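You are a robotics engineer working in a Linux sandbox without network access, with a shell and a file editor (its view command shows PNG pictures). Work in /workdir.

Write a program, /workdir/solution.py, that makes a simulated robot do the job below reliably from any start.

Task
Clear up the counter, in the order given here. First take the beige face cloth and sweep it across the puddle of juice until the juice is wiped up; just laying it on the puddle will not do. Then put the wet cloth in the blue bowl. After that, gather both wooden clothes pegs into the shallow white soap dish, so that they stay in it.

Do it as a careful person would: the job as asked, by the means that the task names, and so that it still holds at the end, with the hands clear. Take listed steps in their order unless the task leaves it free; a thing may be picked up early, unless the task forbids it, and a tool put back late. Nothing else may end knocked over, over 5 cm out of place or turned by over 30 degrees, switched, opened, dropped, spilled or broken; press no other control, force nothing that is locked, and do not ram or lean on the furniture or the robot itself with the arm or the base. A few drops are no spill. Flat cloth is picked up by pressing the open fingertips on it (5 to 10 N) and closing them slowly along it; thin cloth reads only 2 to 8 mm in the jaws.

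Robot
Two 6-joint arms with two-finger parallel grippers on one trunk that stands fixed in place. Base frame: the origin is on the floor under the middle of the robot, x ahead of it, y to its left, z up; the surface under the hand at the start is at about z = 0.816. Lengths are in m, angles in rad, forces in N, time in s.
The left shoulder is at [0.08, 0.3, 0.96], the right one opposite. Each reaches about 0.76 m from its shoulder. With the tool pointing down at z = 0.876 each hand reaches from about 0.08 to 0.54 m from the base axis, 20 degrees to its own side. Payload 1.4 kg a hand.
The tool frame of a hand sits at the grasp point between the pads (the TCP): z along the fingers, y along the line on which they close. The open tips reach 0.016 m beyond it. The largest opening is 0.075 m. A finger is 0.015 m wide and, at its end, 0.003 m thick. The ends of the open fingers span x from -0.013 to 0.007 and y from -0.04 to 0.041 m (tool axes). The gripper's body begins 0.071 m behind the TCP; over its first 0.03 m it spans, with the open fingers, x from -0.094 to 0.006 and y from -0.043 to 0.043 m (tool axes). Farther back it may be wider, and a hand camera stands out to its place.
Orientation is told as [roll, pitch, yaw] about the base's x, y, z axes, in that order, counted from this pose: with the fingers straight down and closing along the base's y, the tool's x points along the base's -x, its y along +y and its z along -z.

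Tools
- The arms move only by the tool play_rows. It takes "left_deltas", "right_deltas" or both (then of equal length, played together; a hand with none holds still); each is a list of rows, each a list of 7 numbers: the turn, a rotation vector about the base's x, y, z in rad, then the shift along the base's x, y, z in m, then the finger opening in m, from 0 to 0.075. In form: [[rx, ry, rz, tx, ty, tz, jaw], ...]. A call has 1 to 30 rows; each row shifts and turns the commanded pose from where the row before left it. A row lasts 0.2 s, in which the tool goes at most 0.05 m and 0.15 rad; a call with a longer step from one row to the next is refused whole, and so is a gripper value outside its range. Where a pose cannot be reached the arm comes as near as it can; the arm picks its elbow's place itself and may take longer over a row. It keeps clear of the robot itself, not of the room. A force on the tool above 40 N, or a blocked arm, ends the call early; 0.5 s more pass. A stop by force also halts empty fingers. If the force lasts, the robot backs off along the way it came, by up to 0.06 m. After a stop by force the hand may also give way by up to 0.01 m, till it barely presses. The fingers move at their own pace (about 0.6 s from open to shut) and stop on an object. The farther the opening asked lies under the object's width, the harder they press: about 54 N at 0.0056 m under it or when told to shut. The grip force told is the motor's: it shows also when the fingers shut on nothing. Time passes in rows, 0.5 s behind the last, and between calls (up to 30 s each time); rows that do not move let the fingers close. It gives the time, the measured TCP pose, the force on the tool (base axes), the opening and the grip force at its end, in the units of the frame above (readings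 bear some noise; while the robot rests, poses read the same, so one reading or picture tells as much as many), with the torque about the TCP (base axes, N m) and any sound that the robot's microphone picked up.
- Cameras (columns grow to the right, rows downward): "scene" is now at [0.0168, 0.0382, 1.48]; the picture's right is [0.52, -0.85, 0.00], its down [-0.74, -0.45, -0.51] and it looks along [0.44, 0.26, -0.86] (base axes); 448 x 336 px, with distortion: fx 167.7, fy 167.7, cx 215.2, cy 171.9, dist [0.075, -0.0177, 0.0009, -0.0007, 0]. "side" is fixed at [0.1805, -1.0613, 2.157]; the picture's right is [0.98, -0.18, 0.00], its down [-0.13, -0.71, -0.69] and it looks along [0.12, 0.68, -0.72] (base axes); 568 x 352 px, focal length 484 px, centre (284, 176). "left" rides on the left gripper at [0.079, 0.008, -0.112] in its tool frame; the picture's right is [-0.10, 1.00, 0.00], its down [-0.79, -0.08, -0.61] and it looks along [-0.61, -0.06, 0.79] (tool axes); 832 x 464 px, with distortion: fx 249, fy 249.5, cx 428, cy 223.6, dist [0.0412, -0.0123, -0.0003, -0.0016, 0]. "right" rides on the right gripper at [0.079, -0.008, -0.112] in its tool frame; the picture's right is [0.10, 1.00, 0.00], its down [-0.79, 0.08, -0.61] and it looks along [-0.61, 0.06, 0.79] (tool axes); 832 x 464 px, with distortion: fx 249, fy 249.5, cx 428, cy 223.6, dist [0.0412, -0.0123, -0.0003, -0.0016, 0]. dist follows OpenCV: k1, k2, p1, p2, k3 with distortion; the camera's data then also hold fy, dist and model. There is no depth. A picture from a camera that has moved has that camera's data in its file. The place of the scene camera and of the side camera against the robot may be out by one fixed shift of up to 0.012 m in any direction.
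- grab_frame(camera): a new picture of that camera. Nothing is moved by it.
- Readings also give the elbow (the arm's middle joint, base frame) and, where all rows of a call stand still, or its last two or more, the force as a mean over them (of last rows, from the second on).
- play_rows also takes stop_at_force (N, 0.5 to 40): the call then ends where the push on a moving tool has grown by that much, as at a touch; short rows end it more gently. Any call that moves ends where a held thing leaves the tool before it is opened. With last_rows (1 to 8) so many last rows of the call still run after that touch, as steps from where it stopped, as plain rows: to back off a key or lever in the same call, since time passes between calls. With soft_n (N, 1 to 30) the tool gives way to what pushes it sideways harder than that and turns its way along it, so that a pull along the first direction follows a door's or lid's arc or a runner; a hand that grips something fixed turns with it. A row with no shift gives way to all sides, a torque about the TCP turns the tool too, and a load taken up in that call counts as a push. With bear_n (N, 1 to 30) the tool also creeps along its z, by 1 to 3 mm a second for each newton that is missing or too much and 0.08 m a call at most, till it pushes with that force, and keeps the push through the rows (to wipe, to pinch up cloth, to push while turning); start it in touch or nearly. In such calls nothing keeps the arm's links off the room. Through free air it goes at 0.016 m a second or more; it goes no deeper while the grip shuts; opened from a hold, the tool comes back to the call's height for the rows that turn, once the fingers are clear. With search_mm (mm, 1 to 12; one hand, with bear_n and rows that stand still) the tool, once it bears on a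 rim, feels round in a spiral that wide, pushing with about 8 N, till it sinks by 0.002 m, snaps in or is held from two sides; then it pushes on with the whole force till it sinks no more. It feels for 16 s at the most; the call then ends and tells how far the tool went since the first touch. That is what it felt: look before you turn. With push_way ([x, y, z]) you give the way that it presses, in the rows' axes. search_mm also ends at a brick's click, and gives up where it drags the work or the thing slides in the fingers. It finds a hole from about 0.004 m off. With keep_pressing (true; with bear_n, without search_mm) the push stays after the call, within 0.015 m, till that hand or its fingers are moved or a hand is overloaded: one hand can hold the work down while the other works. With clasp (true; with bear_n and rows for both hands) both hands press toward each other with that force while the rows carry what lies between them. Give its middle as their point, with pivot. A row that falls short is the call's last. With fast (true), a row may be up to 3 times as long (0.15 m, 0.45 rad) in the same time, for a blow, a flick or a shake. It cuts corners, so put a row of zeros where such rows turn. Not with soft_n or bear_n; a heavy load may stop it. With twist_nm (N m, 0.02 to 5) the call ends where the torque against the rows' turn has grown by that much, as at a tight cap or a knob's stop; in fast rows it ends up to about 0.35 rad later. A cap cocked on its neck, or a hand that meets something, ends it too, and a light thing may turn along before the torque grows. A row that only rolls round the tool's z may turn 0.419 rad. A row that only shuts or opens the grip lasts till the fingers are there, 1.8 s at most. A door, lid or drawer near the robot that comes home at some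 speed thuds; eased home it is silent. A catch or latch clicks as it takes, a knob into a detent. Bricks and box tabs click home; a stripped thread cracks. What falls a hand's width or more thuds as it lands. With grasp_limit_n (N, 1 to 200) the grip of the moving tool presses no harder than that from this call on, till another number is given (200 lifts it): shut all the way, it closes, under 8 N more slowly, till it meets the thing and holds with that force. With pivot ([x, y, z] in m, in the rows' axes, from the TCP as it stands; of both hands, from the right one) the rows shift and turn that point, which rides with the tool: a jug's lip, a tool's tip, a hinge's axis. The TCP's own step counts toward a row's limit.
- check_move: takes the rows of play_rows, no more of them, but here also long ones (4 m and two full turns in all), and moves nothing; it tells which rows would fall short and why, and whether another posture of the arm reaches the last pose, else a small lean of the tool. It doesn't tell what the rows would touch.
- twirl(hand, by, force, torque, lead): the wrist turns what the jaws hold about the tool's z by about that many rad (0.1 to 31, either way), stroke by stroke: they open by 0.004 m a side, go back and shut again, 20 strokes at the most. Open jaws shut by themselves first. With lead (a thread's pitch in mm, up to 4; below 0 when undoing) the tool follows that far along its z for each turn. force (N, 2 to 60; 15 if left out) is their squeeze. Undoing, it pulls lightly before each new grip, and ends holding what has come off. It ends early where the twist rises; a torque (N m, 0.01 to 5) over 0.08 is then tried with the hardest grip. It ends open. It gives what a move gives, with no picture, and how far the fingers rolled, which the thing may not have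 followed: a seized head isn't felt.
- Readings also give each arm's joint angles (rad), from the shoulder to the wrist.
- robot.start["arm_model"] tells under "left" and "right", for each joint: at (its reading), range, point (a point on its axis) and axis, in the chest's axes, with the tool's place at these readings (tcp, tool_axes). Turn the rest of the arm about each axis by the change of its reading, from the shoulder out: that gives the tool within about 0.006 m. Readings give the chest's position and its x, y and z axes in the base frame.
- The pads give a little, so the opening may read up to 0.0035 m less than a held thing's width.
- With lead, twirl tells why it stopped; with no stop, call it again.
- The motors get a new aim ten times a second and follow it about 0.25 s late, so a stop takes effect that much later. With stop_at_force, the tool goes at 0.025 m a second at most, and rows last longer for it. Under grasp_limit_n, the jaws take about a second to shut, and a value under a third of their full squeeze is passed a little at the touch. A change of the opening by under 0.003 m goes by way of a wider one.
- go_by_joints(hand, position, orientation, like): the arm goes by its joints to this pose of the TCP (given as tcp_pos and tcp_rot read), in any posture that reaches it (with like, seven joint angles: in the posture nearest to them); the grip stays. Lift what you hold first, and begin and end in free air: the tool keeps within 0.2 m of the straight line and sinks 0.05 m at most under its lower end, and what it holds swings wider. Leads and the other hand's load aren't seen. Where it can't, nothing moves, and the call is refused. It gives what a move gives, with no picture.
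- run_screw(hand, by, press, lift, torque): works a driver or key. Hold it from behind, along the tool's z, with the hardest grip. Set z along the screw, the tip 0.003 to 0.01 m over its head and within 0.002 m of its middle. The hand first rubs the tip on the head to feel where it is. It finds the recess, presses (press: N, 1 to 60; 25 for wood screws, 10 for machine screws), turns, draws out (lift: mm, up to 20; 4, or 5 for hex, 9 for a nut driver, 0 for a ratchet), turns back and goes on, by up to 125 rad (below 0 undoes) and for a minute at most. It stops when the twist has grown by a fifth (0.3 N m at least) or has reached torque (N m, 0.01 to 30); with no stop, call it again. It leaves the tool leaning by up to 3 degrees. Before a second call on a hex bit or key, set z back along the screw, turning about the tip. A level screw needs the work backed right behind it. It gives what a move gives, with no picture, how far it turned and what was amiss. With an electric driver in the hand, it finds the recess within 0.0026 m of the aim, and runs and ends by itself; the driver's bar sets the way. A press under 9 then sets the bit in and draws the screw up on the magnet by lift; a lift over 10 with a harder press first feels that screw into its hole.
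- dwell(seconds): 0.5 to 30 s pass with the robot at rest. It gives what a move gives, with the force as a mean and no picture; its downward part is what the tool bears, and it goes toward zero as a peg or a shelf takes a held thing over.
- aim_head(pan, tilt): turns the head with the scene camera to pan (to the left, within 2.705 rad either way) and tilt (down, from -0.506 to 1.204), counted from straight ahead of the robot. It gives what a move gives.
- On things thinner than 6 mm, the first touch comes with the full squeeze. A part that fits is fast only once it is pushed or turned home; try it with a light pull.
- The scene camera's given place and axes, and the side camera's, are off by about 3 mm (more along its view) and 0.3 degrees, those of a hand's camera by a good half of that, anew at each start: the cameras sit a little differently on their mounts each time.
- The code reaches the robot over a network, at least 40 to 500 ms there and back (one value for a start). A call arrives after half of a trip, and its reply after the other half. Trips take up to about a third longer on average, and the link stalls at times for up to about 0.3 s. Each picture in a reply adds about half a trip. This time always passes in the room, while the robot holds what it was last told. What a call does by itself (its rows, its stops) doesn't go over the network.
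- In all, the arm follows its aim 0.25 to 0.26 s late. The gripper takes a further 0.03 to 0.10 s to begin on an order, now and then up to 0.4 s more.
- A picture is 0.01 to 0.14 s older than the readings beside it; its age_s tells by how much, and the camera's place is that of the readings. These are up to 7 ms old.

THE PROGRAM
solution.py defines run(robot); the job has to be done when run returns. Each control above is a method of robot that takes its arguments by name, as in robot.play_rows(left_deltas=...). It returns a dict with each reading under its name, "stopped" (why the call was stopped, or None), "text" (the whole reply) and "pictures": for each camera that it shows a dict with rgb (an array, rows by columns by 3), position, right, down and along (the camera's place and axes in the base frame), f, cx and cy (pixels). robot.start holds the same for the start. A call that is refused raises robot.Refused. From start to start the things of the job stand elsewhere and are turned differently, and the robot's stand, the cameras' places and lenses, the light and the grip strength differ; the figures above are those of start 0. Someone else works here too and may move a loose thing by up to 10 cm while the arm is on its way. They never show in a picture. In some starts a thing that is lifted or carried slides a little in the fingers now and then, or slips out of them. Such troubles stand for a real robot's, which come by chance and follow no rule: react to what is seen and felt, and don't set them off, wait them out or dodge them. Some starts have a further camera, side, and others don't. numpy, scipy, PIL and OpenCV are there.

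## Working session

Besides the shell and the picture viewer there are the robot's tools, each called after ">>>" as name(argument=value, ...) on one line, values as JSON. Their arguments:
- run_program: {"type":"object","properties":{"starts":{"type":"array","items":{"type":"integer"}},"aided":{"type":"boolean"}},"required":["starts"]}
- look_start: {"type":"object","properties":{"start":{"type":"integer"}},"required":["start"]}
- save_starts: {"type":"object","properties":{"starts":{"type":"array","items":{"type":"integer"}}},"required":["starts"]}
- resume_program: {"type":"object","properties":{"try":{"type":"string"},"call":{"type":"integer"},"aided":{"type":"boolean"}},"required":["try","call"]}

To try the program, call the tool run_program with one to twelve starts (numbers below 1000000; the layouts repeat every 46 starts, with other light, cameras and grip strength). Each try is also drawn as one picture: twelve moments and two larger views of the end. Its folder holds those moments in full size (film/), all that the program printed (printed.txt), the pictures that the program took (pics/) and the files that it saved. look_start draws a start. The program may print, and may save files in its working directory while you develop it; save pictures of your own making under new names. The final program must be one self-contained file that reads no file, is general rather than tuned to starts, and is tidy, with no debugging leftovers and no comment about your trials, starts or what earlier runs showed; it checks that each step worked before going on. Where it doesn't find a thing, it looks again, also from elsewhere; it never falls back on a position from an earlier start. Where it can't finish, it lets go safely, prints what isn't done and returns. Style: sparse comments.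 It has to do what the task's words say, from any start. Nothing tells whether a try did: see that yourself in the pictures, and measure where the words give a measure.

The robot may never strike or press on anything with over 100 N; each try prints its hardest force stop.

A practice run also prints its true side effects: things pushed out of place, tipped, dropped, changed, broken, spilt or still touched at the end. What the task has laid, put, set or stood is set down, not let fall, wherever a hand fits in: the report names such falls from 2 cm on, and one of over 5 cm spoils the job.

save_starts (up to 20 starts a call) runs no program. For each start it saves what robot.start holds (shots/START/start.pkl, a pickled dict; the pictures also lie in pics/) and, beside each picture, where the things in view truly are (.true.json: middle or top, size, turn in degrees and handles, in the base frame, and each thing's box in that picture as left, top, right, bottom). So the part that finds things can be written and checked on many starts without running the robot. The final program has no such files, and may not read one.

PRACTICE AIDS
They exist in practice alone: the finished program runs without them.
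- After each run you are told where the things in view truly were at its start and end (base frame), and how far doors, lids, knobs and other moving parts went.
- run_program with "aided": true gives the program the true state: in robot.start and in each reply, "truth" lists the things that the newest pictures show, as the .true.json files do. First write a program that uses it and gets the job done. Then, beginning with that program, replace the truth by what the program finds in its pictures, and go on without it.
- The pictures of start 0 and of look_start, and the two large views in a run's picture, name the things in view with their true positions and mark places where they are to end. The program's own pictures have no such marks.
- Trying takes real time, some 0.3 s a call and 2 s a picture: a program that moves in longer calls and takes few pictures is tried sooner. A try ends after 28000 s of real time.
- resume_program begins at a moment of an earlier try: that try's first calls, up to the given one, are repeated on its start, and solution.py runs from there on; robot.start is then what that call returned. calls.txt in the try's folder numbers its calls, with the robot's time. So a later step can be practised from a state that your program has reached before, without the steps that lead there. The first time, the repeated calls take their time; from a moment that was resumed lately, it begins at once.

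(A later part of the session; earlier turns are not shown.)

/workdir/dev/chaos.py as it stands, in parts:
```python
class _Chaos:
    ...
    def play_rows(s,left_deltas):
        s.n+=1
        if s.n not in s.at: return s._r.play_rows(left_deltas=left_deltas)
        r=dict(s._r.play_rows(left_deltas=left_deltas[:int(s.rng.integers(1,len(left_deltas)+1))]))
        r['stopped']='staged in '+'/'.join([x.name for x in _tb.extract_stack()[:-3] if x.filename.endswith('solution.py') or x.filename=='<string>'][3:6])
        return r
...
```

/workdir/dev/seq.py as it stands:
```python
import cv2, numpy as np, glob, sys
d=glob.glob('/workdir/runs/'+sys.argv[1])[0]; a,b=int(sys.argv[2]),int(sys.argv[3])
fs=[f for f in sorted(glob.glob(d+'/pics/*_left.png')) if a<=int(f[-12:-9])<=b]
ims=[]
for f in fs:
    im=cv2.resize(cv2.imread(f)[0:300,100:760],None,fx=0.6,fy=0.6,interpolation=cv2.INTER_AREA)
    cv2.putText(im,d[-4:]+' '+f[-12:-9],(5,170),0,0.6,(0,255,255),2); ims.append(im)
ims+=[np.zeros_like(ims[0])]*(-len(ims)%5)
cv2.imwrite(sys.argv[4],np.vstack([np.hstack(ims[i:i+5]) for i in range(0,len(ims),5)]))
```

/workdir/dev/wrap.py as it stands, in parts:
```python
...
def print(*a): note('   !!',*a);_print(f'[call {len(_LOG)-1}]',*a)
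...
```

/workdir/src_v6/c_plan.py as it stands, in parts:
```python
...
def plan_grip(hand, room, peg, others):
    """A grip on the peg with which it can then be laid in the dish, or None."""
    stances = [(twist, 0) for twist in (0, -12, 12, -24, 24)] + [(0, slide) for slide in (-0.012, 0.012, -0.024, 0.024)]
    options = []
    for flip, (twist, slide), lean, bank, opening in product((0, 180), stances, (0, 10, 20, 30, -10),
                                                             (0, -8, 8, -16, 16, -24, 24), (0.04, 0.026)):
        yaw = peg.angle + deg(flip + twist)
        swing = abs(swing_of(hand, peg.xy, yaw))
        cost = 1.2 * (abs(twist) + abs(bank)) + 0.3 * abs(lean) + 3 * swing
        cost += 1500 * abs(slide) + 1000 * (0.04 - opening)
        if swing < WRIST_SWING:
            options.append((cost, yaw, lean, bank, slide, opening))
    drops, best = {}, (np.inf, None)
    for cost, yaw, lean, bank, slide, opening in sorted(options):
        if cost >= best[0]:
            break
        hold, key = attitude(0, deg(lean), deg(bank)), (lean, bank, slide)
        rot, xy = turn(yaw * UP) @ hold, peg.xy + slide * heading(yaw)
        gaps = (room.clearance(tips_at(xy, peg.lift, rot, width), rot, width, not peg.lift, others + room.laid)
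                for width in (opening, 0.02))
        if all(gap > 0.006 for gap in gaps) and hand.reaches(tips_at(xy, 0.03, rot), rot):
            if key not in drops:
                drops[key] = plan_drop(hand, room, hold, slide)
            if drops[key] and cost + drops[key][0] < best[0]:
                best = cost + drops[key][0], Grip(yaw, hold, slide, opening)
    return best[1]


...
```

View /workdir/dev/a.png

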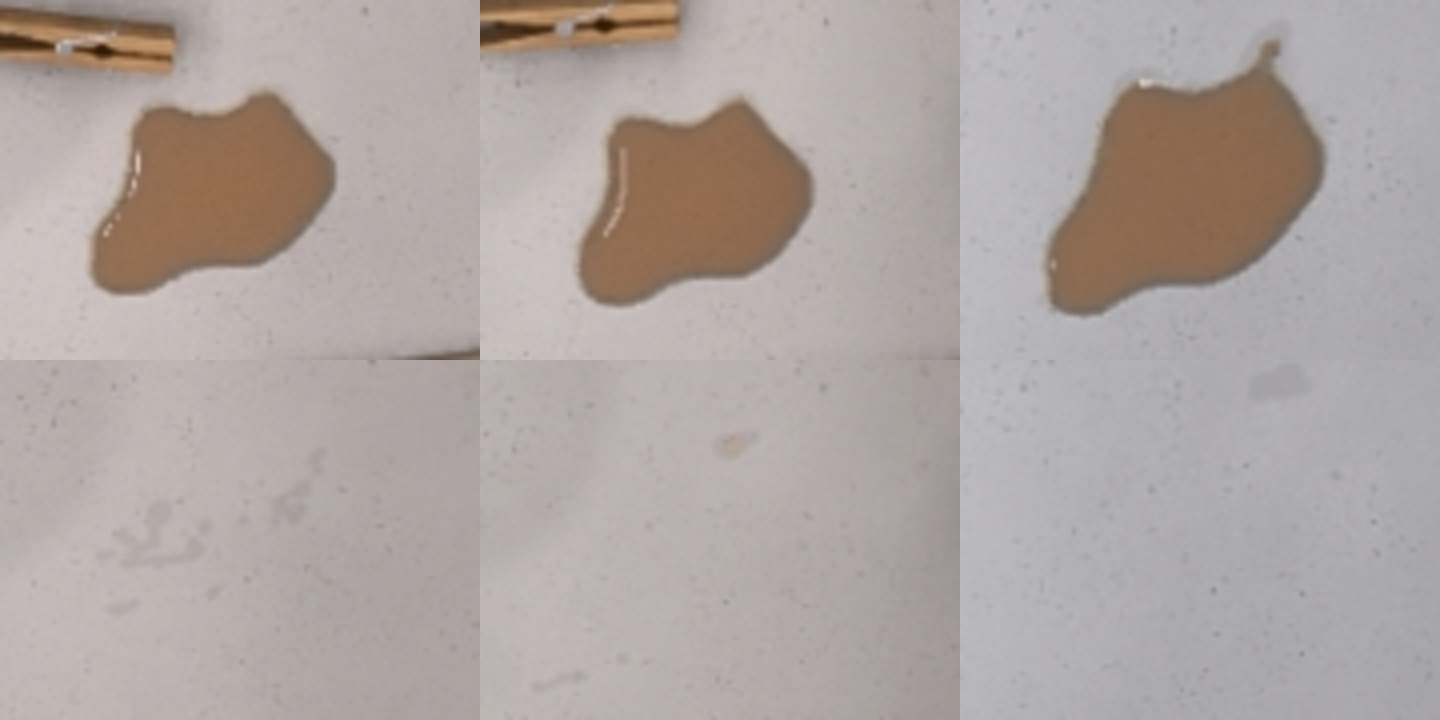

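>>> run_program(starts=[1132,1133,1134,1135,1136,1137,1138,1139,1140,1141,1142])

```text
start 1132: the program ran to its end; ended at 193 s after 75 calls; force stops 0; side effects: none; picture: runs/045_start1132/film.png
truly, at the start (base frame, m): face cloth middle [0.765, 0.378, 0.82]; small plastic bowl middle [0.541, 0.011, 0.852], turned -104.0 degrees; clothes peg middle [0.428, 0.429, 0.821], turned -121.0 degrees; soap dish middle [0.531, 0.468, 0.828], turned -178.0 degrees; clothes peg middle [0.453, 0.187, 0.821], turned -94.0 degrees; top towel drawer middle [0.593, 0.294, 0.657], slid to 0.0 (shut 0.0, open 0.4); nail brush middle [0.73, 0.18, 0.833], turned -5.0 degrees; sponge middle [0.73, 0.07, 0.832]
truly, at the end (base frame, m): face cloth middle [0.538, -0.003, 0.851]; small plastic bowl middle [0.541, 0.011, 0.852], turned -104.0 degrees; clothes peg middle [0.531, 0.495, 0.829], turned -178.0 degrees; soap dish middle [0.531, 0.471, 0.828], turned -178.0 degrees; clothes peg middle [0.531, 0.46, 0.83], turned 1.0 degrees; nail brush middle [0.73, 0.18, 0.833], turned -5.0 degrees; sponge middle [0.73, 0.07, 0.832]
truly, parts that move: top towel drawer slides from 0 (shut) to 400 (open) mm: 0 at the start, 0 to 0 on the way, 0 at the end; shower gel bottle flip lid turns from 0 (shut) to 150 (open) degrees: -0 at the start, -0 to -0 on the way, -0 at the end; conditioner bottle flip lid turns from 0 (shut) to 150 (open) degrees: -0 at the start, -0 to -0 on the way, -0 at the end; cream cleaner flip lid turns from 0 (shut) to 150 (open) degrees: -0 at the start, -0 to -0 on the way, -0 at the end; second towel drawer slides from 0 (shut) to 400 (open) mm: 0 at the start, 0 to 0 on the way, 0 at the end

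start 1133: the program ran to its end; ended at 209 s after 80 calls; force stops 0; side effects: none; picture: runs/045_start1133/film.png
truly, at the start (base frame, m): face cloth middle [0.765, 0.328, 0.82]; small plastic bowl middle [0.529, -0.053, 0.852], turned -150.0 degrees; clothes peg middle [0.397, 0.27, 0.821], turned 87.0 degrees; soap dish middle [0.44, 0.408, 0.828], turned -39.0 degrees; clothes peg middle [0.446, 0.176, 0.821], turned -94.0 degrees; top towel drawer middle [0.593, 0.244, 0.657], slid to 0.0 (shut 0.0, open 0.4); nail brush middle [0.73, 0.13, 0.833], turned -5.0 degrees; sponge middle [0.73, 0.02, 0.832]; left cupboard door middle [0.409, -0.241, 0.443], turned to 0.0 degrees (shut 0.0, open 95.0)
truly, at the end (base frame, m): face cloth middle [0.529, -0.059, 0.849]; small plastic bowl middle [0.529, -0.053, 0.852], turned -150.0 degrees; clothes peg middle [0.452, 0.423, 0.83], turned 148.0 degrees; soap dish middle [0.44, 0.408, 0.828], turned -39.0 degrees; clothes peg middle [0.435, 0.398, 0.83], turned -26.0 degrees; nail brush middle [0.73, 0.13, 0.833], turned -5.0 degrees; left cupboard door middle [0.409, -0.241, 0.443], turned to 0.0 degrees (shut 0.0, open 95.0)
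truly, parts that move: top towel drawer slides from 0 (shut) to 400 (open) mm: 0 at the start, 0 to 0 on the way, 0 at the end; left cupboard door turns from 0 (shut) to 95 (open) degrees: 0 at the start, 0 to 0 on the way, 0 at the end; shower gel bottle flip lid turns from 0 (shut) to 150 (open) degrees: -0 at the start, -0 to -0 on the way, -0 at the end; conditioner bottle flip lid turns from 0 (shut) to 150 (open) degrees: -0 at the start, -0 to -0 on the way, -0 at the end; cream cleaner flip lid turns from 0 (shut) to 150 (open) degrees: -0 at the start, -0 to -0 on the way, -0 at the end; second towel drawer slides from 0 (shut) to 400 (open) mm: 0 at the start, 0 to 0 on the way, 0 at the end; spray bottle trigger turns from 0 (shut) to 20 (open) degrees: -0 at the start, -0 to -0 on the way, -0 at the end

start 1134: the program ran to its end; ended at 265 s after 97 calls; force stops 0; side effects: none; picture: runs/045_start1134/film.png
truly, at the start (base frame, m): face cloth middle [0.765, 0.378, 0.82]; small plastic bowl middle [0.484, 0.054, 0.852], turned 92.0 degrees; clothes peg middle [0.454, 0.314, 0.821], turned -171.0 degrees; soap dish middle [0.449, 0.436, 0.828], turned 87.0 degrees; clothes peg middle [0.482, 0.199, 0.821], turned 100.0 degrees; top towel drawer middle [0.593, 0.294, 0.657], slid to 0.0 (shut 0.0, open 0.4); nail brush middle [0.73, 0.18, 0.833], turned -5.0 degrees; sponge middle [0.73, 0.07, 0.832]
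truly, at the end (base frame, m): face cloth middle [0.478, 0.037, 0.854]; small plastic bowl middle [0.484, 0.054, 0.852], turned 92.0 degrees; clothes peg middle [0.435, 0.444, 0.83], turned -107.0 degrees; soap dish middle [0.446, 0.437, 0.828], turned 87.0 degrees; clothes peg middle [0.462, 0.432, 0.83], turned 73.0 degrees; nail brush middle [0.73, 0.18, 0.833], turned -5.0 degrees; sponge middle [0.73, 0.07, 0.832]
truly, parts that move: top towel drawer slides from 0 (shut) to 400 (open) mm: 0 at the start, 0 to 0 on the way, 0 at the end; shower gel bottle flip lid turns from 0 (shut) to 150 (open) degrees: -0 at the start, -0 to -0 on the way, -0 at the end; conditioner bottle flip lid turns from 0 (shut) to 150 (open) degrees: -0 at the start, -0 to -0 on the way, -0 at the end; cream cleaner flip lid turns from 0 (shut) to 150 (open) degrees: -0 at the start, -0 to -0 on the way, -0 at the end; second towel drawer slides from 0 (shut) to 400 (open) mm: 0 at the start, 0 to 0 on the way, 0 at the end; spray bottle trigger turns from 0 (shut) to 20 (open) degrees: -0 at the start, -0 to -0 on the way, -0 at the end
Setback: the peg is not seen where it was

start 1135: the program ran to its end; ended at 607 s after 181 calls; force stops 0; side effects: none; picture: runs/045_start1135/film.png
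truly, at the start (base frame, m): face cloth middle [0.765, 0.378, 0.82]; small plastic bowl middle [0.509, 0.035, 0.852], turned -3.0 degrees; clothes peg middle [0.387, 0.355, 0.821], turned 95.0 degrees; soap dish middle [0.573, 0.427, 0.828], turned 106.0 degrees; clothes peg middle [0.498, 0.157, 0.821], turned 162.0 degrees; top towel drawer middle [0.593, 0.294, 0.657], slid to 0.0 (shut 0.0, open 0.4); nail brush middle [0.73, 0.18, 0.833], turned -5.0 degrees; sponge middle [0.73, 0.07, 0.832]
truly, at the end (base frame, m): face cloth middle [0.497, 0.032, 0.846]; small plastic bowl middle [0.509, 0.035, 0.852], turned -3.0 degrees; clothes peg middle [0.593, 0.426, 0.83], turned 93.0 degrees; soap dish middle [0.574, 0.427, 0.828], turned 105.0 degrees; clothes peg middle [0.565, 0.426, 0.83], turned -87.0 degrees; nail brush middle [0.73, 0.18, 0.833], turned -5.0 degrees; sponge middle [0.73, 0.07, 0.832]
truly, parts that move: top towel drawer slides from 0 (shut) to 400 (open) mm: 0 at the start, 0 to 0 on the way, 0 at the end; shower gel bottle flip lid turns from 0 (shut) to 150 (open) degrees: -0 at the start, -0 to -0 on the way, -0 at the end; cream cleaner flip lid turns from 0 (shut) to 150 (open) degrees: -0 at the start, -0 to -0 on the way, -0 at the end; conditioner bottle flip lid turns from 0 (shut) to 150 (open) degrees: -0 at the start, -0 to -0 on the way, -0 at the end; second towel drawer slides from 0 (shut) to 400 (open) mm: 0 at the start, 0 to 0 on the way, 0 at the end; spray bottle trigger turns from 0 (shut) to 20 (open) degrees: -0 at the start, -0 to -0 on the way, -0 at the end
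Setback: the fingers did not shut on the peg alone
Setback: the fingers did not shut on the peg alone
Setback: the fingers did not shut on the peg alone
Setback: the fingers did not shut on the peg alone
Setback: the fingers did not shut on the peg alone
Setback: the fingers did not shut on the peg alone
Setback: the fingers did not shut on the peg alone

start 1136: the program ran to its end; ended at 237 s after 100 calls; force stops 0; side effects: none; picture: runs/045_start1136/film.png
truly, at the start (base frame, m): face cloth middle [0.765, 0.278, 0.82]; small plastic bowl middle [0.532, -0.075, 0.852], turned 35.0 degrees; clothes peg middle [0.46, 0.244, 0.821], turned 27.0 degrees; soap dish middle [0.449, 0.373, 0.828], turned -143.0 degrees; clothes peg middle [0.453, 0.145, 0.821], turned -100.0 degrees; top towel drawer middle [0.593, 0.194, 0.657], slid to 0.0 (shut 0.0, open 0.4); nail brush middle [0.73, 0.08, 0.833], turned -5.0 degrees; sponge middle [0.73, -0.03, 0.832]; left cupboard door middle [0.409, -0.291, 0.443], turned to 0.0 degrees (shut 0.0, open 95.0)
truly, at the end (base frame, m): face cloth middle [0.542, -0.064, 0.854]; small plastic bowl middle [0.532, -0.075, 0.852], turned 35.0 degrees; clothes peg middle [0.444, 0.388, 0.83], turned 23.0 degrees; soap dish middle [0.447, 0.376, 0.828], turned -143.0 degrees; clothes peg middle [0.448, 0.361, 0.83], turned 23.0 degrees; sponge middle [0.73, -0.03, 0.832]; nail brush middle [0.73, 0.08, 0.833], turned -5.0 degrees; left cupboard door middle [0.409, -0.291, 0.443], turned to 0.0 degrees (shut 0.0, open 95.0)
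truly, parts that move: top towel drawer slides from 0 (shut) to 400 (open) mm: 0 at the start, 0 to 0 on the way, 0 at the end; left cupboard door turns from 0 (shut) to 95 (open) degrees: 0 at the start, 0 to 0 on the way, 0 at the end; shower gel bottle flip lid turns from 0 (shut) to 150 (open) degrees: -0 at the start, -0 to -0 on the way, -0 at the end; second towel drawer slides from 0 (shut) to 400 (open) mm: 0 at the start, 0 to 0 on the way, 0 at the end; conditioner bottle flip lid turns from 0 (shut) to 150 (open) degrees: -0 at the start, -0 to -0 on the way, -0 at the end; cream cleaner flip lid turns from 0 (shut) to 150 (open) degrees: -0 at the start, -0 to -0 on the way, -0 at the end; spray bottle trigger turns from 0 (shut) to 20 (open) degrees: -0 at the start, -0 to -0 on the way, -0 at the end
Setback: the fingers did not shut on the peg alone

start 1137: the program ran to its end; ended at 260 s after 107 calls; force stops 0; side effects: none; picture: runs/045_start1137/film.png
truly, at the start (base frame, m): face cloth middle [0.715, 0.328, 0.82]; small plastic bowl middle [0.52, 0.05, 0.852], turned -90.0 degrees; clothes peg middle [0.364, 0.348, 0.821], turned -61.0 degrees; soap dish middle [0.509, 0.39, 0.828], turned 2.0 degrees; clothes peg middle [0.4, 0.065, 0.821], turned 70.0 degrees; top towel drawer middle [0.543, 0.244, 0.657], slid to 0.0 (shut 0.0, open 0.4); nail brush middle [0.68, 0.13, 0.833], turned -5.0 degrees; sponge middle [0.68, 0.02, 0.832]; left cupboard door middle [0.359, -0.241, 0.443], turned to 0.0 degrees (shut 0.0, open 95.0)
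truly, at the end (base frame, m): face cloth middle [0.508, 0.034, 0.853]; small plastic bowl middle [0.52, 0.05, 0.852], turned -90.0 degrees; clothes peg middle [0.511, 0.418, 0.83], turned -6.0 degrees; soap dish middle [0.509, 0.394, 0.828], turned 1.0 degrees; clothes peg middle [0.507, 0.386, 0.83], turned 172.0 degrees; nail brush middle [0.68, 0.13, 0.833], turned -5.0 degrees; sponge middle [0.68, 0.02, 0.832]; left cupboard door middle [0.359, -0.241, 0.443], turned to 0.0 degrees (shut 0.0, open 95.0)
truly, parts that move: top towel drawer slides from 0 (shut) to 400 (open) mm: 0 at the start, 0 to 0 on the way, 0 at the end; left cupboard door turns from 0 (shut) to 95 (open) degrees: 0 at the start, 0 to 0 on the way, 0 at the end; shower gel bottle flip lid turns from 0 (shut) to 150 (open) degrees: -0 at the start, -0 to -0 on the way, -0 at the end; conditioner bottle flip lid turns from 0 (shut) to 150 (open) degrees: -0 at the start, -0 to -0 on the way, -0 at the end; cream cleaner flip lid turns from 0 (shut) to 150 (open) degrees: -0 at the start, -0 to -0 on the way, -0 at the end; second towel drawer slides from 0 (shut) to 400 (open) mm: 0 at the start, 0 to 0 on the way, 0 at the end; spray bottle trigger turns from 0 (shut) to 20 (open) degrees: -0 at the start, -0 to -0 on the way, -0 at the end

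start 1138: the program ran to its end; ended at 193 s after 80 calls; force stops 0; side effects: none; picture: runs/045_start1138/film.png
truly, at the start (base frame, m): face cloth middle [0.765, 0.328, 0.82]; small plastic bowl middle [0.487, -0.036, 0.852], turned 52.0 degrees; clothes peg middle [0.527, 0.322, 0.821], turned -10.0 degrees; soap dish middle [0.553, 0.413, 0.828], turned -94.0 degrees; clothes peg middle [0.423, 0.283, 0.821], turned 11.0 degrees; top towel drawer middle [0.593, 0.244, 0.657], slid to 0.0 (shut 0.0, open 0.4); nail brush middle [0.73, 0.13, 0.833], turned -5.0 degrees; sponge middle [0.73, 0.02, 0.832]; left cupboard door middle [0.409, -0.241, 0.443], turned to 0.0 degrees (shut 0.0, open 95.0)
truly, at the end (base frame, m): face cloth middle [0.481, -0.043, 0.848]; small plastic bowl middle [0.487, -0.036, 0.852], turned 52.0 degrees; clothes peg middle [0.546, 0.413, 0.83], turned 72.0 degrees; soap dish middle [0.555, 0.413, 0.828], turned -94.0 degrees; clothes peg middle [0.575, 0.402, 0.83], turned 69.0 degrees; nail brush middle [0.73, 0.13, 0.833], turned -5.0 degrees; left cupboard door middle [0.409, -0.241, 0.443], turned to 0.0 degrees (shut 0.0, open 95.0)
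truly, parts that move: top towel drawer slides from 0 (shut) to 400 (open) mm: 0 at the start, 0 to 0 on the way, 0 at the end; left cupboard door turns from 0 (shut) to 95 (open) degrees: 0 at the start, 0 to 0 on the way, 0 at the end; shower gel bottle flip lid turns from 0 (shut) to 150 (open) degrees: -0 at the start, -0 to -0 on the way, -0 at the end; conditioner bottle flip lid turns from 0 (shut) to 150 (open) degrees: -0 at the start, -0 to -0 on the way, -0 at the end; cream cleaner flip lid turns from 0 (shut) to 150 (open) degrees: -0 at the start, -0 to -0 on the way, -0 at the end; second towel drawer slides from 0 (shut) to 400 (open) mm: 0 at the start, 0 to 0 on the way, 0 at the end; spray bottle trigger turns from 0 (shut) to 20 (open) degrees: -0 at the start, -0 to -0 on the way, -0 at the end

start 1139: the program ran to its end; ended at 207 s after 75 calls; force stops 0; side effects: none; picture: runs/045_start1139/film.png
truly, at the start (base frame, m): face cloth middle [0.765, 0.328, 0.82]; small plastic bowl middle [0.483, 0.013, 0.852], turned -108.0 degrees; clothes peg middle [0.462, 0.195, 0.821], turned 69.0 degrees; soap dish middle [0.548, 0.46, 0.828], turned 43.0 degrees; clothes peg middle [0.419, 0.287, 0.821], turned -107.0 degrees; top towel drawer middle [0.593, 0.244, 0.657], slid to 0.0 (shut 0.0, open 0.4); nail brush middle [0.73, 0.13, 0.833], turned -5.0 degrees; sponge middle [0.73, 0.02, 0.832]; left cupboard door middle [0.409, -0.241, 0.443], turned to 0.0 degrees (shut 0.0, open 95.0)
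truly, at the end (base frame, m): face cloth middle [0.485, 0.025, 0.848]; small plastic bowl middle [0.483, 0.013, 0.852], turned -108.0 degrees; clothes peg middle [0.553, 0.451, 0.83], turned -150.0 degrees; soap dish middle [0.547, 0.461, 0.828], turned 44.0 degrees; clothes peg middle [0.538, 0.475, 0.83], turned -150.0 degrees; nail brush middle [0.73, 0.13, 0.833], turned -5.0 degrees; left cupboard door middle [0.409, -0.241, 0.443], turned to 0.0 degrees (shut 0.0, open 95.0)
truly, parts that move: top towel drawer slides from 0 (shut) to 400 (open) mm: 0 at the start, 0 to 0 on the way, 0 at the end; left cupboard door turns from 0 (shut) to 95 (open) degrees: 0 at the start, 0 to 0 on the way, 0 at the end; shower gel bottle flip lid turns from 0 (shut) to 150 (open) degrees: -0 at the start, -0 to -0 on the way, -0 at the end; second towel drawer slides from 0 (shut) to 400 (open) mm: 0 at the start, 0 to 0 on the way, 0 at the end; conditioner bottle flip lid turns from 0 (shut) to 150 (open) degrees: -0 at the start, -0 to -0 on the way, -0 at the end; cream cleaner flip lid turns from 0 (shut) to 150 (open) degrees: -0 at the start, -0 to -0 on the way, -0 at the end

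start 1140: the program ran to its end; ended at 191 s after 77 calls; force stops 0; side effects: none; picture: runs/045_start1140/film.png
truly, at the start (base frame, m): face cloth middle [0.765, 0.328, 0.82]; small plastic bowl middle [0.543, 0.017, 0.852], turned -167.0 degrees; clothes peg middle [0.428, 0.322, 0.821], turned -174.0 degrees; soap dish middle [0.475, 0.463, 0.828], turned -31.0 degrees; clothes peg middle [0.439, 0.195, 0.821], turned 66.0 degrees; top towel drawer middle [0.593, 0.244, 0.657], slid to 0.0 (shut 0.0, open 0.4); nail brush middle [0.73, 0.13, 0.833], turned -5.0 degrees; sponge middle [0.73, 0.02, 0.832]; left cupboard door middle [0.409, -0.241, 0.443], turned to 0.0 degrees (shut 0.0, open 95.0)
truly, at the end (base frame, m): face cloth middle [0.545, 0.029, 0.85]; small plastic bowl middle [0.543, 0.017, 0.852], turned -167.0 degrees; clothes peg middle [0.48, 0.484, 0.83], turned 161.0 degrees; soap dish middle [0.475, 0.463, 0.828], turned -31.0 degrees; clothes peg middle [0.472, 0.454, 0.83], turned -21.0 degrees; nail brush middle [0.73, 0.13, 0.833], turned -5.0 degrees; left cupboard door middle [0.409, -0.241, 0.443], turned to 0.0 degrees (shut 0.0, open 95.0)
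truly, parts that move: top towel drawer slides from 0 (shut) to 400 (open) mm: 0 at the start, 0 to 0 on the way, 0 at the end; left cupboard door turns from 0 (shut) to 95 (open) degrees: 0 at the start, 0 to 0 on the way, 0 at the end; shower gel bottle flip lid turns from 0 (shut) to 150 (open) degrees: -0 at the start, -0 to -0 on the way, -0 at the end; conditioner bottle flip lid turns from 0 (shut) to 150 (open) degrees: -0 at the start, -0 to -0 on the way, -0 at the end; cream cleaner flip lid turns from 0 (shut) to 150 (open) degrees: -0 at the start, -0 to -0 on the way, -0 at the end; second towel drawer slides from 0 (shut) to 400 (open) mm: 0 at the start, 0 to 0 on the way, 0 at the end

start 1141: the program ran to its end; ended at 245 s after 85 calls; force stops 0; side effects: none; picture: runs/045_start1141/film.png
truly, at the start (base frame, m): face cloth middle [0.715, 0.328, 0.82]; small plastic bowl middle [0.426, -0.054, 0.852], turned -26.0 degrees; clothes peg middle [0.389, 0.273, 0.821], turned 107.0 degrees; soap dish middle [0.414, 0.438, 0.828], turned -126.0 degrees; clothes peg middle [0.385, 0.131, 0.821], turned 166.0 degrees; top towel drawer middle [0.543, 0.244, 0.657], slid to 0.0 (shut 0.0, open 0.4); nail brush middle [0.68, 0.13, 0.833], turned -5.0 degrees; sponge middle [0.68, 0.02, 0.832]; left cupboard door middle [0.359, -0.241, 0.443], turned to 0.0 degrees (shut 0.0, open 95.0)
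truly, at the end (base frame, m): face cloth middle [0.428, -0.041, 0.85]; small plastic bowl middle [0.426, -0.054, 0.852], turned -26.0 degrees; clothes peg middle [0.421, 0.43, 0.83], turned -146.0 degrees; soap dish middle [0.414, 0.438, 0.828], turned -126.0 degrees; clothes peg middle [0.406, 0.454, 0.83], turned -146.0 degrees; nail brush middle [0.68, 0.13, 0.833], turned -5.0 degrees; sponge middle [0.68, 0.02, 0.832]; left cupboard door middle [0.359, -0.241, 0.443], turned to 0.0 degrees (shut 0.0, open 95.0)
truly, parts that move: top towel drawer slides from 0 (shut) to 400 (open) mm: 0 at the start, 0 to 0 on the way, 0 at the end; left cupboard door turns from 0 (shut) to 95 (open) degrees: 0 at the start, 0 to 0 on the way, 0 at the end; shower gel bottle flip lid turns from 0 (shut) to 150 (open) degrees: -0 at the start, -0 to -0 on the way, -0 at the end; conditioner bottle flip lid turns from 0 (shut) to 150 (open) degrees: -0 at the start, -0 to -0 on the way, -0 at the end; cream cleaner flip lid turns from 0 (shut) to 150 (open) degrees: -0 at the start, -0 to -0 on the way, -0 at the end; second towel drawer slides from 0 (shut) to 400 (open) mm: 0 at the start, 0 to 0 on the way, 0 at the end; spray bottle trigger turns from 0 (shut) to 20 (open) degrees: -0 at the start, -0 to -0 on the way, -0 at the end

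start 1142: the program ran to its end; ended at 227 s after 80 calls; force stops 0; side effects: none; picture: runs/045_start1142/film.png
truly, at the start (base frame, m): face cloth middle [0.715, 0.278, 0.82]; small plastic bowl middle [0.488, -0.117, 0.852], turned -94.0 degrees; clothes peg middle [0.394, 0.277, 0.821], turned 134.0 degrees; soap dish middle [0.473, 0.416, 0.828], turned 88.0 degrees; clothes peg middle [0.412, 0.07, 0.821], turned 44.0 degrees; top towel drawer middle [0.543, 0.194, 0.657], slid to 0.0 (shut 0.0, open 0.4); nail brush middle [0.68, 0.08, 0.833], turned -5.0 degrees; sponge middle [0.68, -0.03, 0.832]; left cupboard door middle [0.359, -0.291, 0.443], turned to 0.0 degrees (shut 0.0, open 95.0)
truly, at the end (base frame, m): face cloth middle [0.493, -0.111, 0.848]; small plastic bowl middle [0.488, -0.117, 0.852], turned -94.0 degrees; clothes peg middle [0.457, 0.418, 0.83], turned -99.0 degrees; soap dish middle [0.473, 0.416, 0.828], turned 88.0 degrees; clothes peg middle [0.487, 0.412, 0.83], turned 75.0 degrees; sponge middle [0.68, -0.03, 0.832]; nail brush middle [0.68, 0.08, 0.833], turned -5.0 degrees; left cupboard door middle [0.359, -0.291, 0.443], turned to 0.0 degrees (shut 0.0, open 95.0); top towel drawer middle [0.543, 0.194, 0.657], slid to 0.0 (shut 0.0, open 0.4)
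truly, parts that move: top towel drawer slides from 0 (shut) to 400 (open) mm: 0 at the start, 0 to 0 on the way, 0 at the end; left cupboard door turns from 0 (shut) to 95 (open) degrees: 0 at the start, 0 to 0 on the way, 0 at the end; shower gel bottle flip lid turns from 0 (shut) to 150 (open) degrees: -0 at the start, -0 to -0 on the way, -0 at the end; conditioner bottle flip lid turns from 0 (shut) to 150 (open) degrees: -0 at the start, -0 to -0 on the way, -0 at the end; cream cleaner flip lid turns from 0 (shut) to 150 (open) degrees: -0 at the start, -0 to -0 on the way, -0 at the end; second towel drawer slides from 0 (shut) to 400 (open) mm: 0 at the start, 0 to 0 on the way, 0 at the end; spray bottle trigger turns from 0 (shut) to 20 (open) degrees: -0 at the start, -0 to -0 on the way, -0 at the end
```

```bash
cd /workdir; python3 dev/seq.py 045_start1135 45 400 dev/a.png; sed -n 40,181p runs/045_start1135/calls.txt | awk '{printf "%s:%s%s ", $1,$2,($4=="grab_frame"?"*":"")}'
```

```text
40:119.7* 41:122.3 42:124.2 43:135.1 44:136.3 45:137.8 46:139.0 47:142.1 48:147.7 49:149.0 50:149.4* 51:155.3 52:155.7* 53:163.4 54:163.8* 55:166.4 56:167.5 57:168.6 58:169.7 59:171.6 60:172.7 61:174.2 62:175.3 63:177.5 64:183.2 65:183.7* 66:186.8 67:187.9 68:189.9 69:191.1 70:193.0 71:195.1 72:200.7 73:202.0 74:202.4* 75:208.1 76:208.5* 77:229.3 78:229.7* 79:232.3 80:234.0 81:244.9 82:246.0 83:247.5 84:248.6 85:251.7 86:257.4 87:258.7 88:259.1* 89:265.2 90:265.7* 91:284.4 92:284.8* 93:287.5 94:289.2 95:300.1 96:301.2 97:302.7 98:303.9 99:306.8 100:312.4 101:313.8 102:314.1* 103:319.9 104:320.3* 105:339.1 106:339.5* 107:342.1 108:343.8 109:344.9 110:355.8 111:356.9 112:358.4 113:359.5 114:362.6 115:368.1 116:369.5 117:369.9* 118:376.0 119:376.4* 120:395.8 121:396.2* 122:398.7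 123:400.4 124:411.3 125:412.4 126:413.9 127:415.0 128:417.8 129:423.3 130:424.6 131:425.0* 132:431.1 133:431.5* 134:451.8 135:452.2* 136:454.8 137:455.9 138:457.6 139:468.6 140:469.6 141:471.2 142:472.3 143:475.1 144:480.6 145:481.9 146:482.3* 147:487.7 148:488.1* 149:507.3 150:507.8* 151:510.1 152:512.1 153:523.0 154:524.1 155:526.0 156:527.1 157:530.0 158:535.5 159:536.9 160:537.3* 161:543.7 162:544.1* 163:563.8 164:564.2* 165:566.6 166:568.3 167:573.6 168:574.7 169:576.8 170:582.0 171:582.3* 172:585.3 173:586.5 174:588.4 175:590.3 176:592.4 177:597.5 178:598.8 179:599.2* 180:605.8 181:606.2* 
```

View /workdir/dev/a.png

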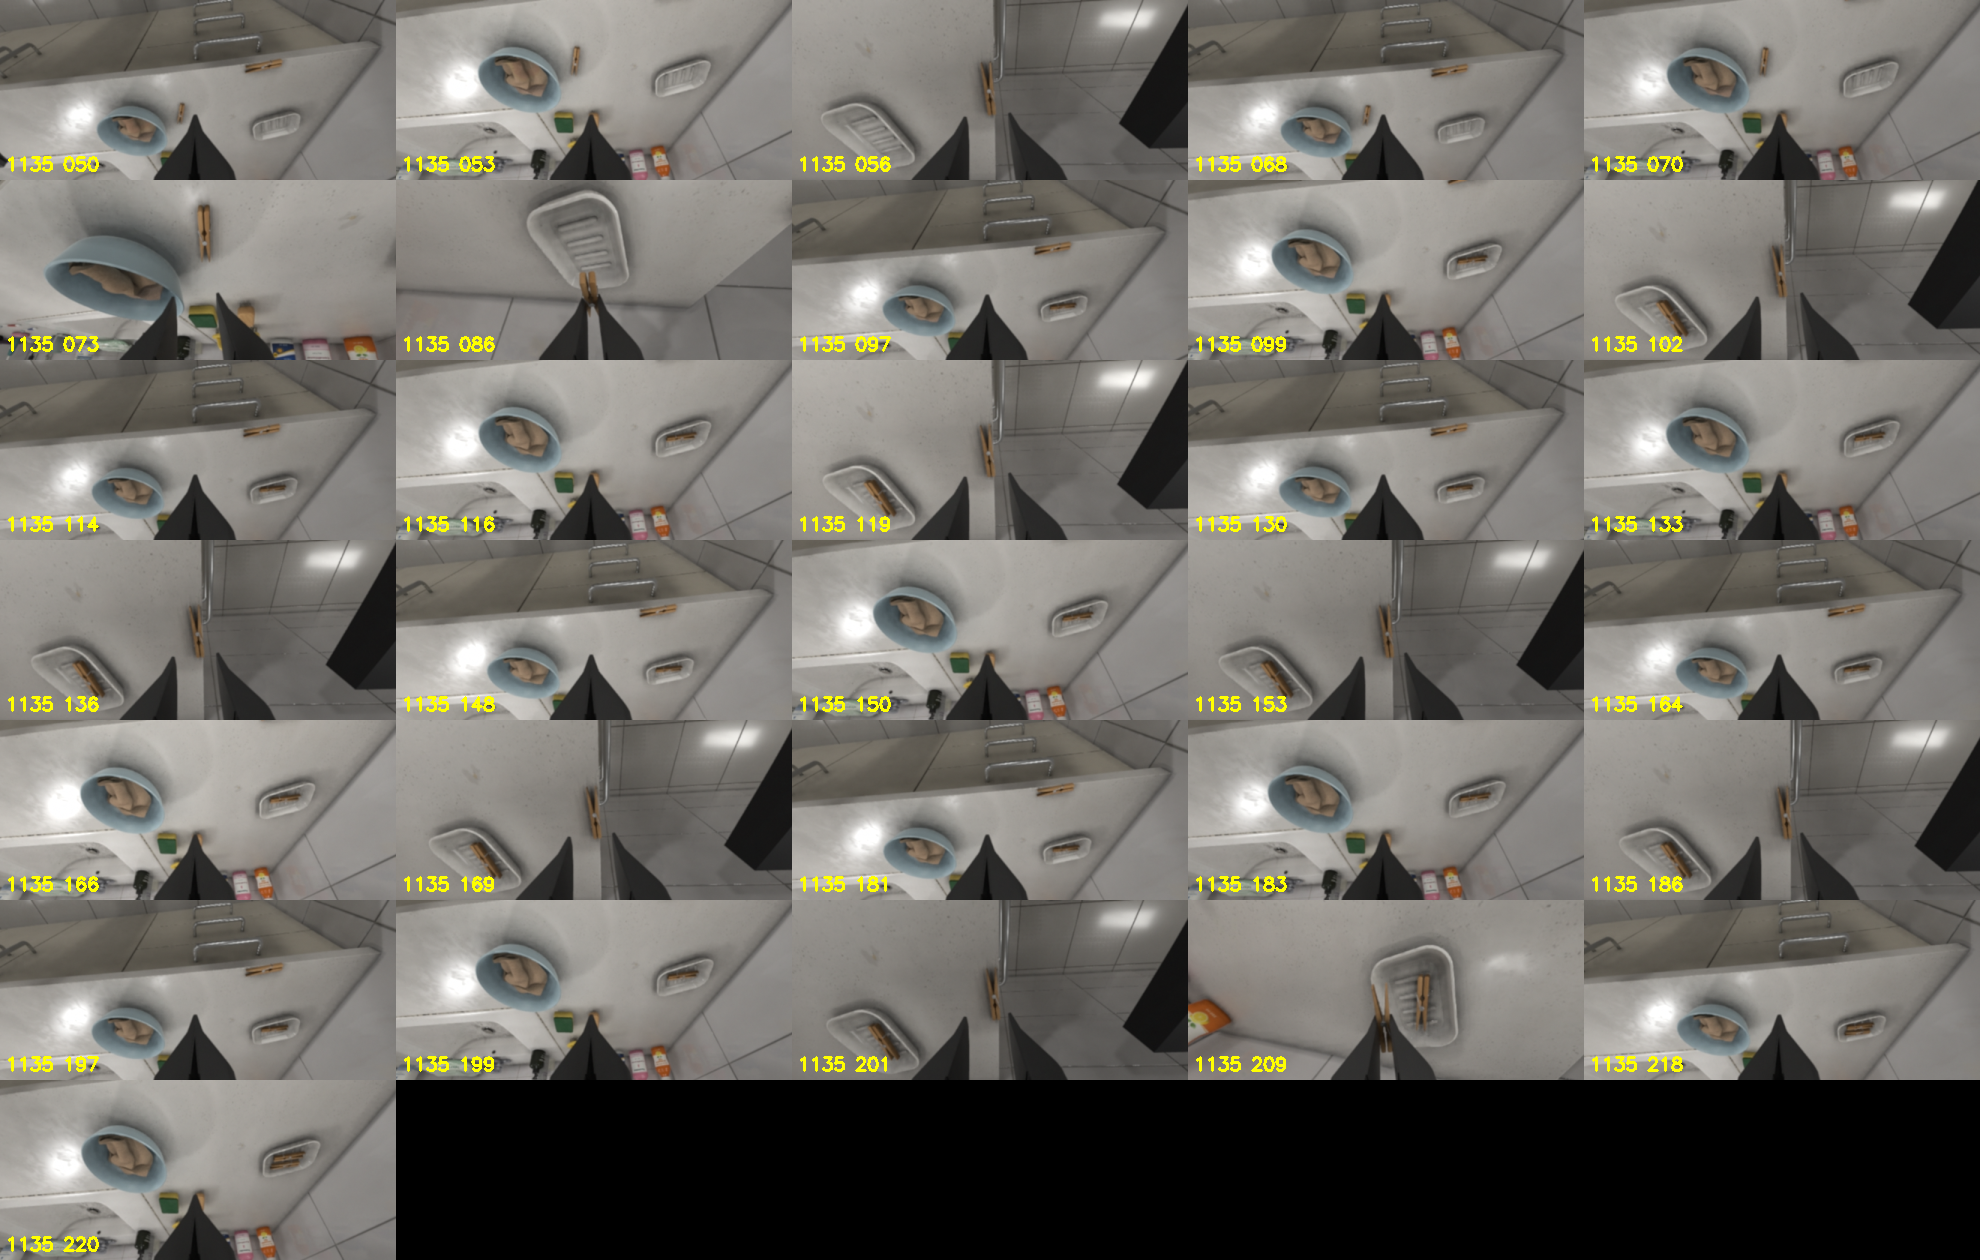

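```bash
cd /workdir; cp solution.py dev/final_v7.py; cp -r src src_v7; cat > solution.py <<'E'
def show(r, tag):
    extra=[l[:300] for l in r['text'].split('\n') if not l.startswith(('left_','right_','chest','head','left joints','right joints'))]
    print(tag, [r[k] for k in ("left_tcp_pos", "left_tcp_rot", "left_opening", "left_finger_force", "left_wrist_force")], extra)

def run(robot):
    show(robot.start, "start")
    robot.grab_frame(camera="left")
    show(robot.play_rows(left_deltas=[[0]*6+[0.02],[0]*7]), "shut")
    robot.grab_frame(camera="left")
    show(robot.play_rows(left_deltas=[[0]*7]), "shut2")
    robot.grab_frame(camera="left")
    robot.grab_frame(camera="scene")
E
```

```text
(no output)
```

>>> resume_program(try="045_start1135", call=80)

```text
start 1135: the program ran to its end; ended at 245 s after 6 calls; force stops 0; side effects: none; picture: runs/046_start1135/film.png
truly, at the start (base frame, m): face cloth middle [0.765, 0.378, 0.82]; small plastic bowl middle [0.509, 0.035, 0.852], turned -3.0 degrees; clothes peg middle [0.387, 0.355, 0.821], turned 95.0 degrees; soap dish middle [0.573, 0.427, 0.828], turned 106.0 degrees; clothes peg middle [0.498, 0.157, 0.821], turned 162.0 degrees; top towel drawer middle [0.593, 0.294, 0.657], slid to 0.0 (shut 0.0, open 0.4); nail brush middle [0.73, 0.18, 0.833], turned -5.0 degrees; sponge middle [0.73, 0.07, 0.832]
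truly, at the end (base frame, m): face cloth middle [0.509, 0.039, 0.85]; small plastic bowl middle [0.509, 0.035, 0.852], turned -3.0 degrees; clothes peg middle [0.387, 0.355, 0.821], turned 95.0 degrees; soap dish middle [0.573, 0.427, 0.828], turned 106.0 degrees; clothes peg middle [0.566, 0.426, 0.83], turned -88.0 degrees; top towel drawer middle [0.593, 0.294, 0.657], slid to 0.0 (shut 0.0, open 0.4); nail brush middle [0.73, 0.18, 0.833], turned -5.0 degrees; second towel drawer middle [0.592, 0.294, 0.444], slid to 0.0 (shut 0.0, open 0.4); sponge middle [0.73, 0.07, 0.832]
truly, parts that move: top towel drawer slides from 0 (shut) to 400 (open) mm: 0 at the start, 0 to 0 on the way, 0 at the end; shower gel bottle flip lid turns from 0 (shut) to 150 (open) degrees: -0 at the start, -0 to -0 on the way, -0 at the end; cream cleaner flip lid turns from 0 (shut) to 150 (open) degrees: -0 at the start, -0 to -0 on the way, -0 at the end; conditioner bottle flip lid turns from 0 (shut) to 150 (open) degrees: -0 at the start, -0 to -0 on the way, -0 at the end; second towel drawer slides from 0 (shut) to 400 (open) mm: 0 at the start, 0 to 0 on the way, 0 at the end
start [[0.3939, 0.3567, 0.8313], [-0.007, 0.024, 1.646], 0.0399, 0.1, [1.0, 1.2, 7.0]] ['time_s: 230.1']
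shut [[0.3938, 0.3568, 0.8311], [-0.018, 0.023, 1.623], 0.0269, 50.0, [-5.8, -1.1, 5.6]] ['time_s: 241.6']
shut2 [[0.3938, 0.3567, 0.8311], [-0.018, 0.023, 1.623], 0.0268, 50.2, [-5.3, -1.3, 5.1]] ['time_s: 243.4']
```

```bash
cd /workdir; python3 - <<'E'
import cv2, numpy as np, glob
fs=sorted(glob.glob('runs/046_start1135/pics/*_left.png'))[-3:]
ims=[cv2.resize(np.clip(cv2.imread(f)[80:280,330:530]*1.6,0,255).astype(np.uint8),None,fx=2.6,fy=2.6,interpolation=cv2.INTER_CUBIC) for f in fs[:2]]
cv2.imwrite('dev/a.png',np.hstack(ims))
E
grep -n "def find_wall" -A28 src/b_find.py; grep -n "front" src/*.py
```

```text
151:def find_wall(view):
152-    """The y of the shaded line where the counter meets the wall on the left."""
153-    plan = view.plan(0, (0.4, 0.65, 0.3, 0.75))
154-    dip = cv2.GaussianBlur(plan.light, (0, 0), 8) - cv2.GaussianBlur(plan.light, (0, 0), 1.5)
155-    profile = np.median(np.where(grow(~plan.seen, 21), 0, dip), axis=0)
156-    return plan.ys[np.argmax(profile)] if profile.max() > 0.07 else None
157-
158-
159-def find_cloth(view, height=0.003, area=WORK_AREA):
160-    """The plan and, in it, the largest broad patch of beige."""
161-    plan = view.plan(height, area)
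162-    beige = tinted(plan, 0.12) & (plan.light < np.percentile(plan.light[plan.seen], 80) - 0.12)
163-    for blob in plan.blobs(morph(morph(beige, cv2.MORPH_CLOSE, 3), cv2.MORPH_OPEN, plan.cells(0.03)), 0.003):
164-        if np.percentile(plan.warm[blob], 40) < 0.42:
165-            return Cloth(plan, blob)
166-    return None
167-
168-
169-def still_lies(before, now, spot):
170-    """Whether a second sight of the cloth has its outline around the spot where the first had it."""
171-    both = (norm(now.plan.xy - spot, axis=2) < 0.09) & before.plan.seen & now.plan.seen
172-    return (before.mask & now.mask & both).sum() > 0.7 * ((before.mask | now.mask) & both).sum()
173-
174-
175-def find_juice(view, puddle, pegs, held=None):
176-    """Points near the puddle's place that still show juice, and the share of that place in sight."""
177-    plan = view.plan(0, around(puddle.mean(0), 0.2))
178-    gap = cKDTree(puddle).query(plan.xy)[0]
179-    clear = plan.seen if held is None else plan.seen & ~grow(plan.sample(held) > 0, 5)
src/c_plan.py:32:    """What is known of the counter: pegs are the loose ones, laid those in the dish, front the nearest x in use."""
src/c_plan.py:35:        self.arm, self.front = arm, np.inf
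src/c_plan.py:122:    """How far a stroke that ends there would push the peg toward the counter's front edge or against the dish."""
src/c_plan.py:141:        front = end - 0.025 * back
src/c_plan.py:142:        swept = front + trail[:, :1] * (start + 0.12 * back - front) + trail[:, 1:] * side
src/c_plan.py:225:    return (norm(dish.xy - room.dish_home) < 0.032 and dish.xy[0] > min(room.front + 0.03, room.dish.xy[0] - 0.001)
src/c_plan.py:265:        too_near = goal.xy[0] < min(room.front + 0.015, peg.xy[0] - 0.01)
src/d_job.py:124:        room.front = min(room.front, *(thing.xy[0] for thing in (room.dish, room.bowl, *room.pegs)))
```

View /workdir/dev/a.png

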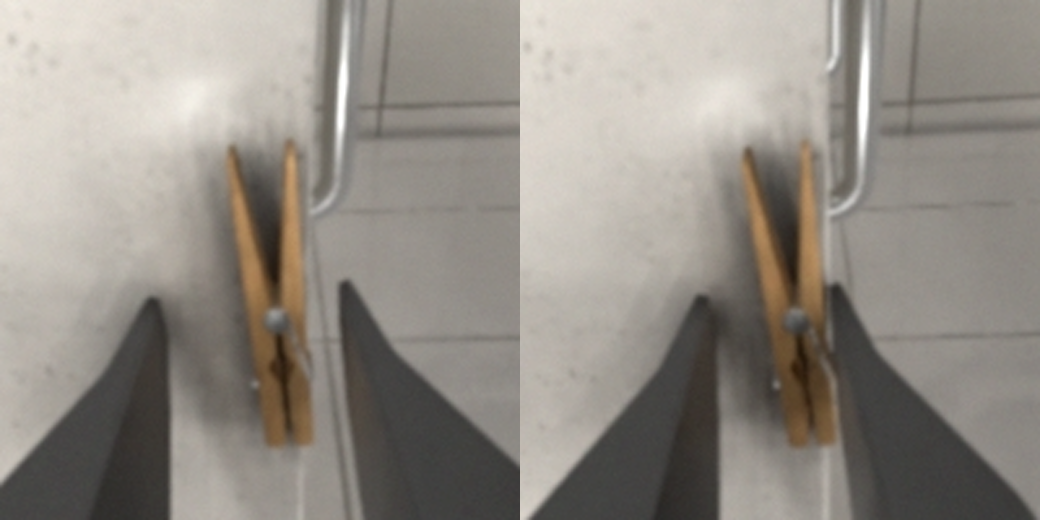

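```bash
cd /workdir; python3 - <<'E'
p='src/c_plan.py'
s=open(p).read()
a='''        cost += 1500 * abs(slide) + 1000 * (0.04 - opening)
'''
assert s.count(a)==1
s=s.replace(a,a+'''        # a finger out past the counter's front edge catches on it unless it rides higher than the other
        cost += 30 * (peg.xy[0] < room.front + 0.025 and abs(np.sin(yaw)) > 0.4 and bank * np.sin(yaw) <= 0)
''')
open(p,'w').write(s)
E
sh mk.sh final; ls shots | tr '\n' ' '; ls shots/$(ls shots | head -1) shots/$(ls shots | head -1)/pics; head -c 600 shots/$(ls shots | head -1)/pics/000_scene.true.json; grep -n "^Peg\|^Dish\|^Bowl" src/b_find.py
```

```text
1269 solution.py
0 1 10 11 12 13 14 15 16 17 18 19 2 20 21 22 23 24 25 26 27 28 29 3 30 31 32 33 34 35 36 37 38 39 4 40 41 42 43 44 45 46 47 48 49 5 50 51 6 7 8 9 shots/0:
pics
start.pkl

shots/0/pics:
000_left.json
000_left.png
000_left.true.json
000_right.json
000_right.png
000_right.true.json
000_scene.json
000_scene.png
000_scene.true.json
000_side.json
000_side.png
000_side.true.json
{"time_s": 0.0, "things": [{"name": "face cloth", "centre": [0.715, 0.378, 0.82], "corners": [[0.833, 0.282, 0.819], [0.817, 0.49, 0.819], [0.598, 0.477, 0.819], [0.615, 0.262, 0.819]], "top_z": 0.832, "box": [201, 99, 251, 134]}, {"name": "small plastic bowl", "centre": [0.515, 0.008, 0.852], "size": [0.17, 0.166, 0.071], "yaw": 176.0, "tilt": 0, "foot_top_z": [0.816, 0.887], "box": [260, 145, 302, 181]}, {"name": "clothes peg", "centre": [0.385, 0.293, 0.821], "size": [0.072, 0.012, 0.01], "yaw": -11.0, "tilt": 0, "foot_top_z": [0.816, 0.826], "box": [202, 156, 214, 168]}, {"name": "soap dis3:Peg = namedtuple("Peg", "xy angle lift", defaults=[0])
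4:Dish = namedtuple("Dish", "xy angle score")
5:Bowl = namedtuple("Bowl", "xy rim score")
```

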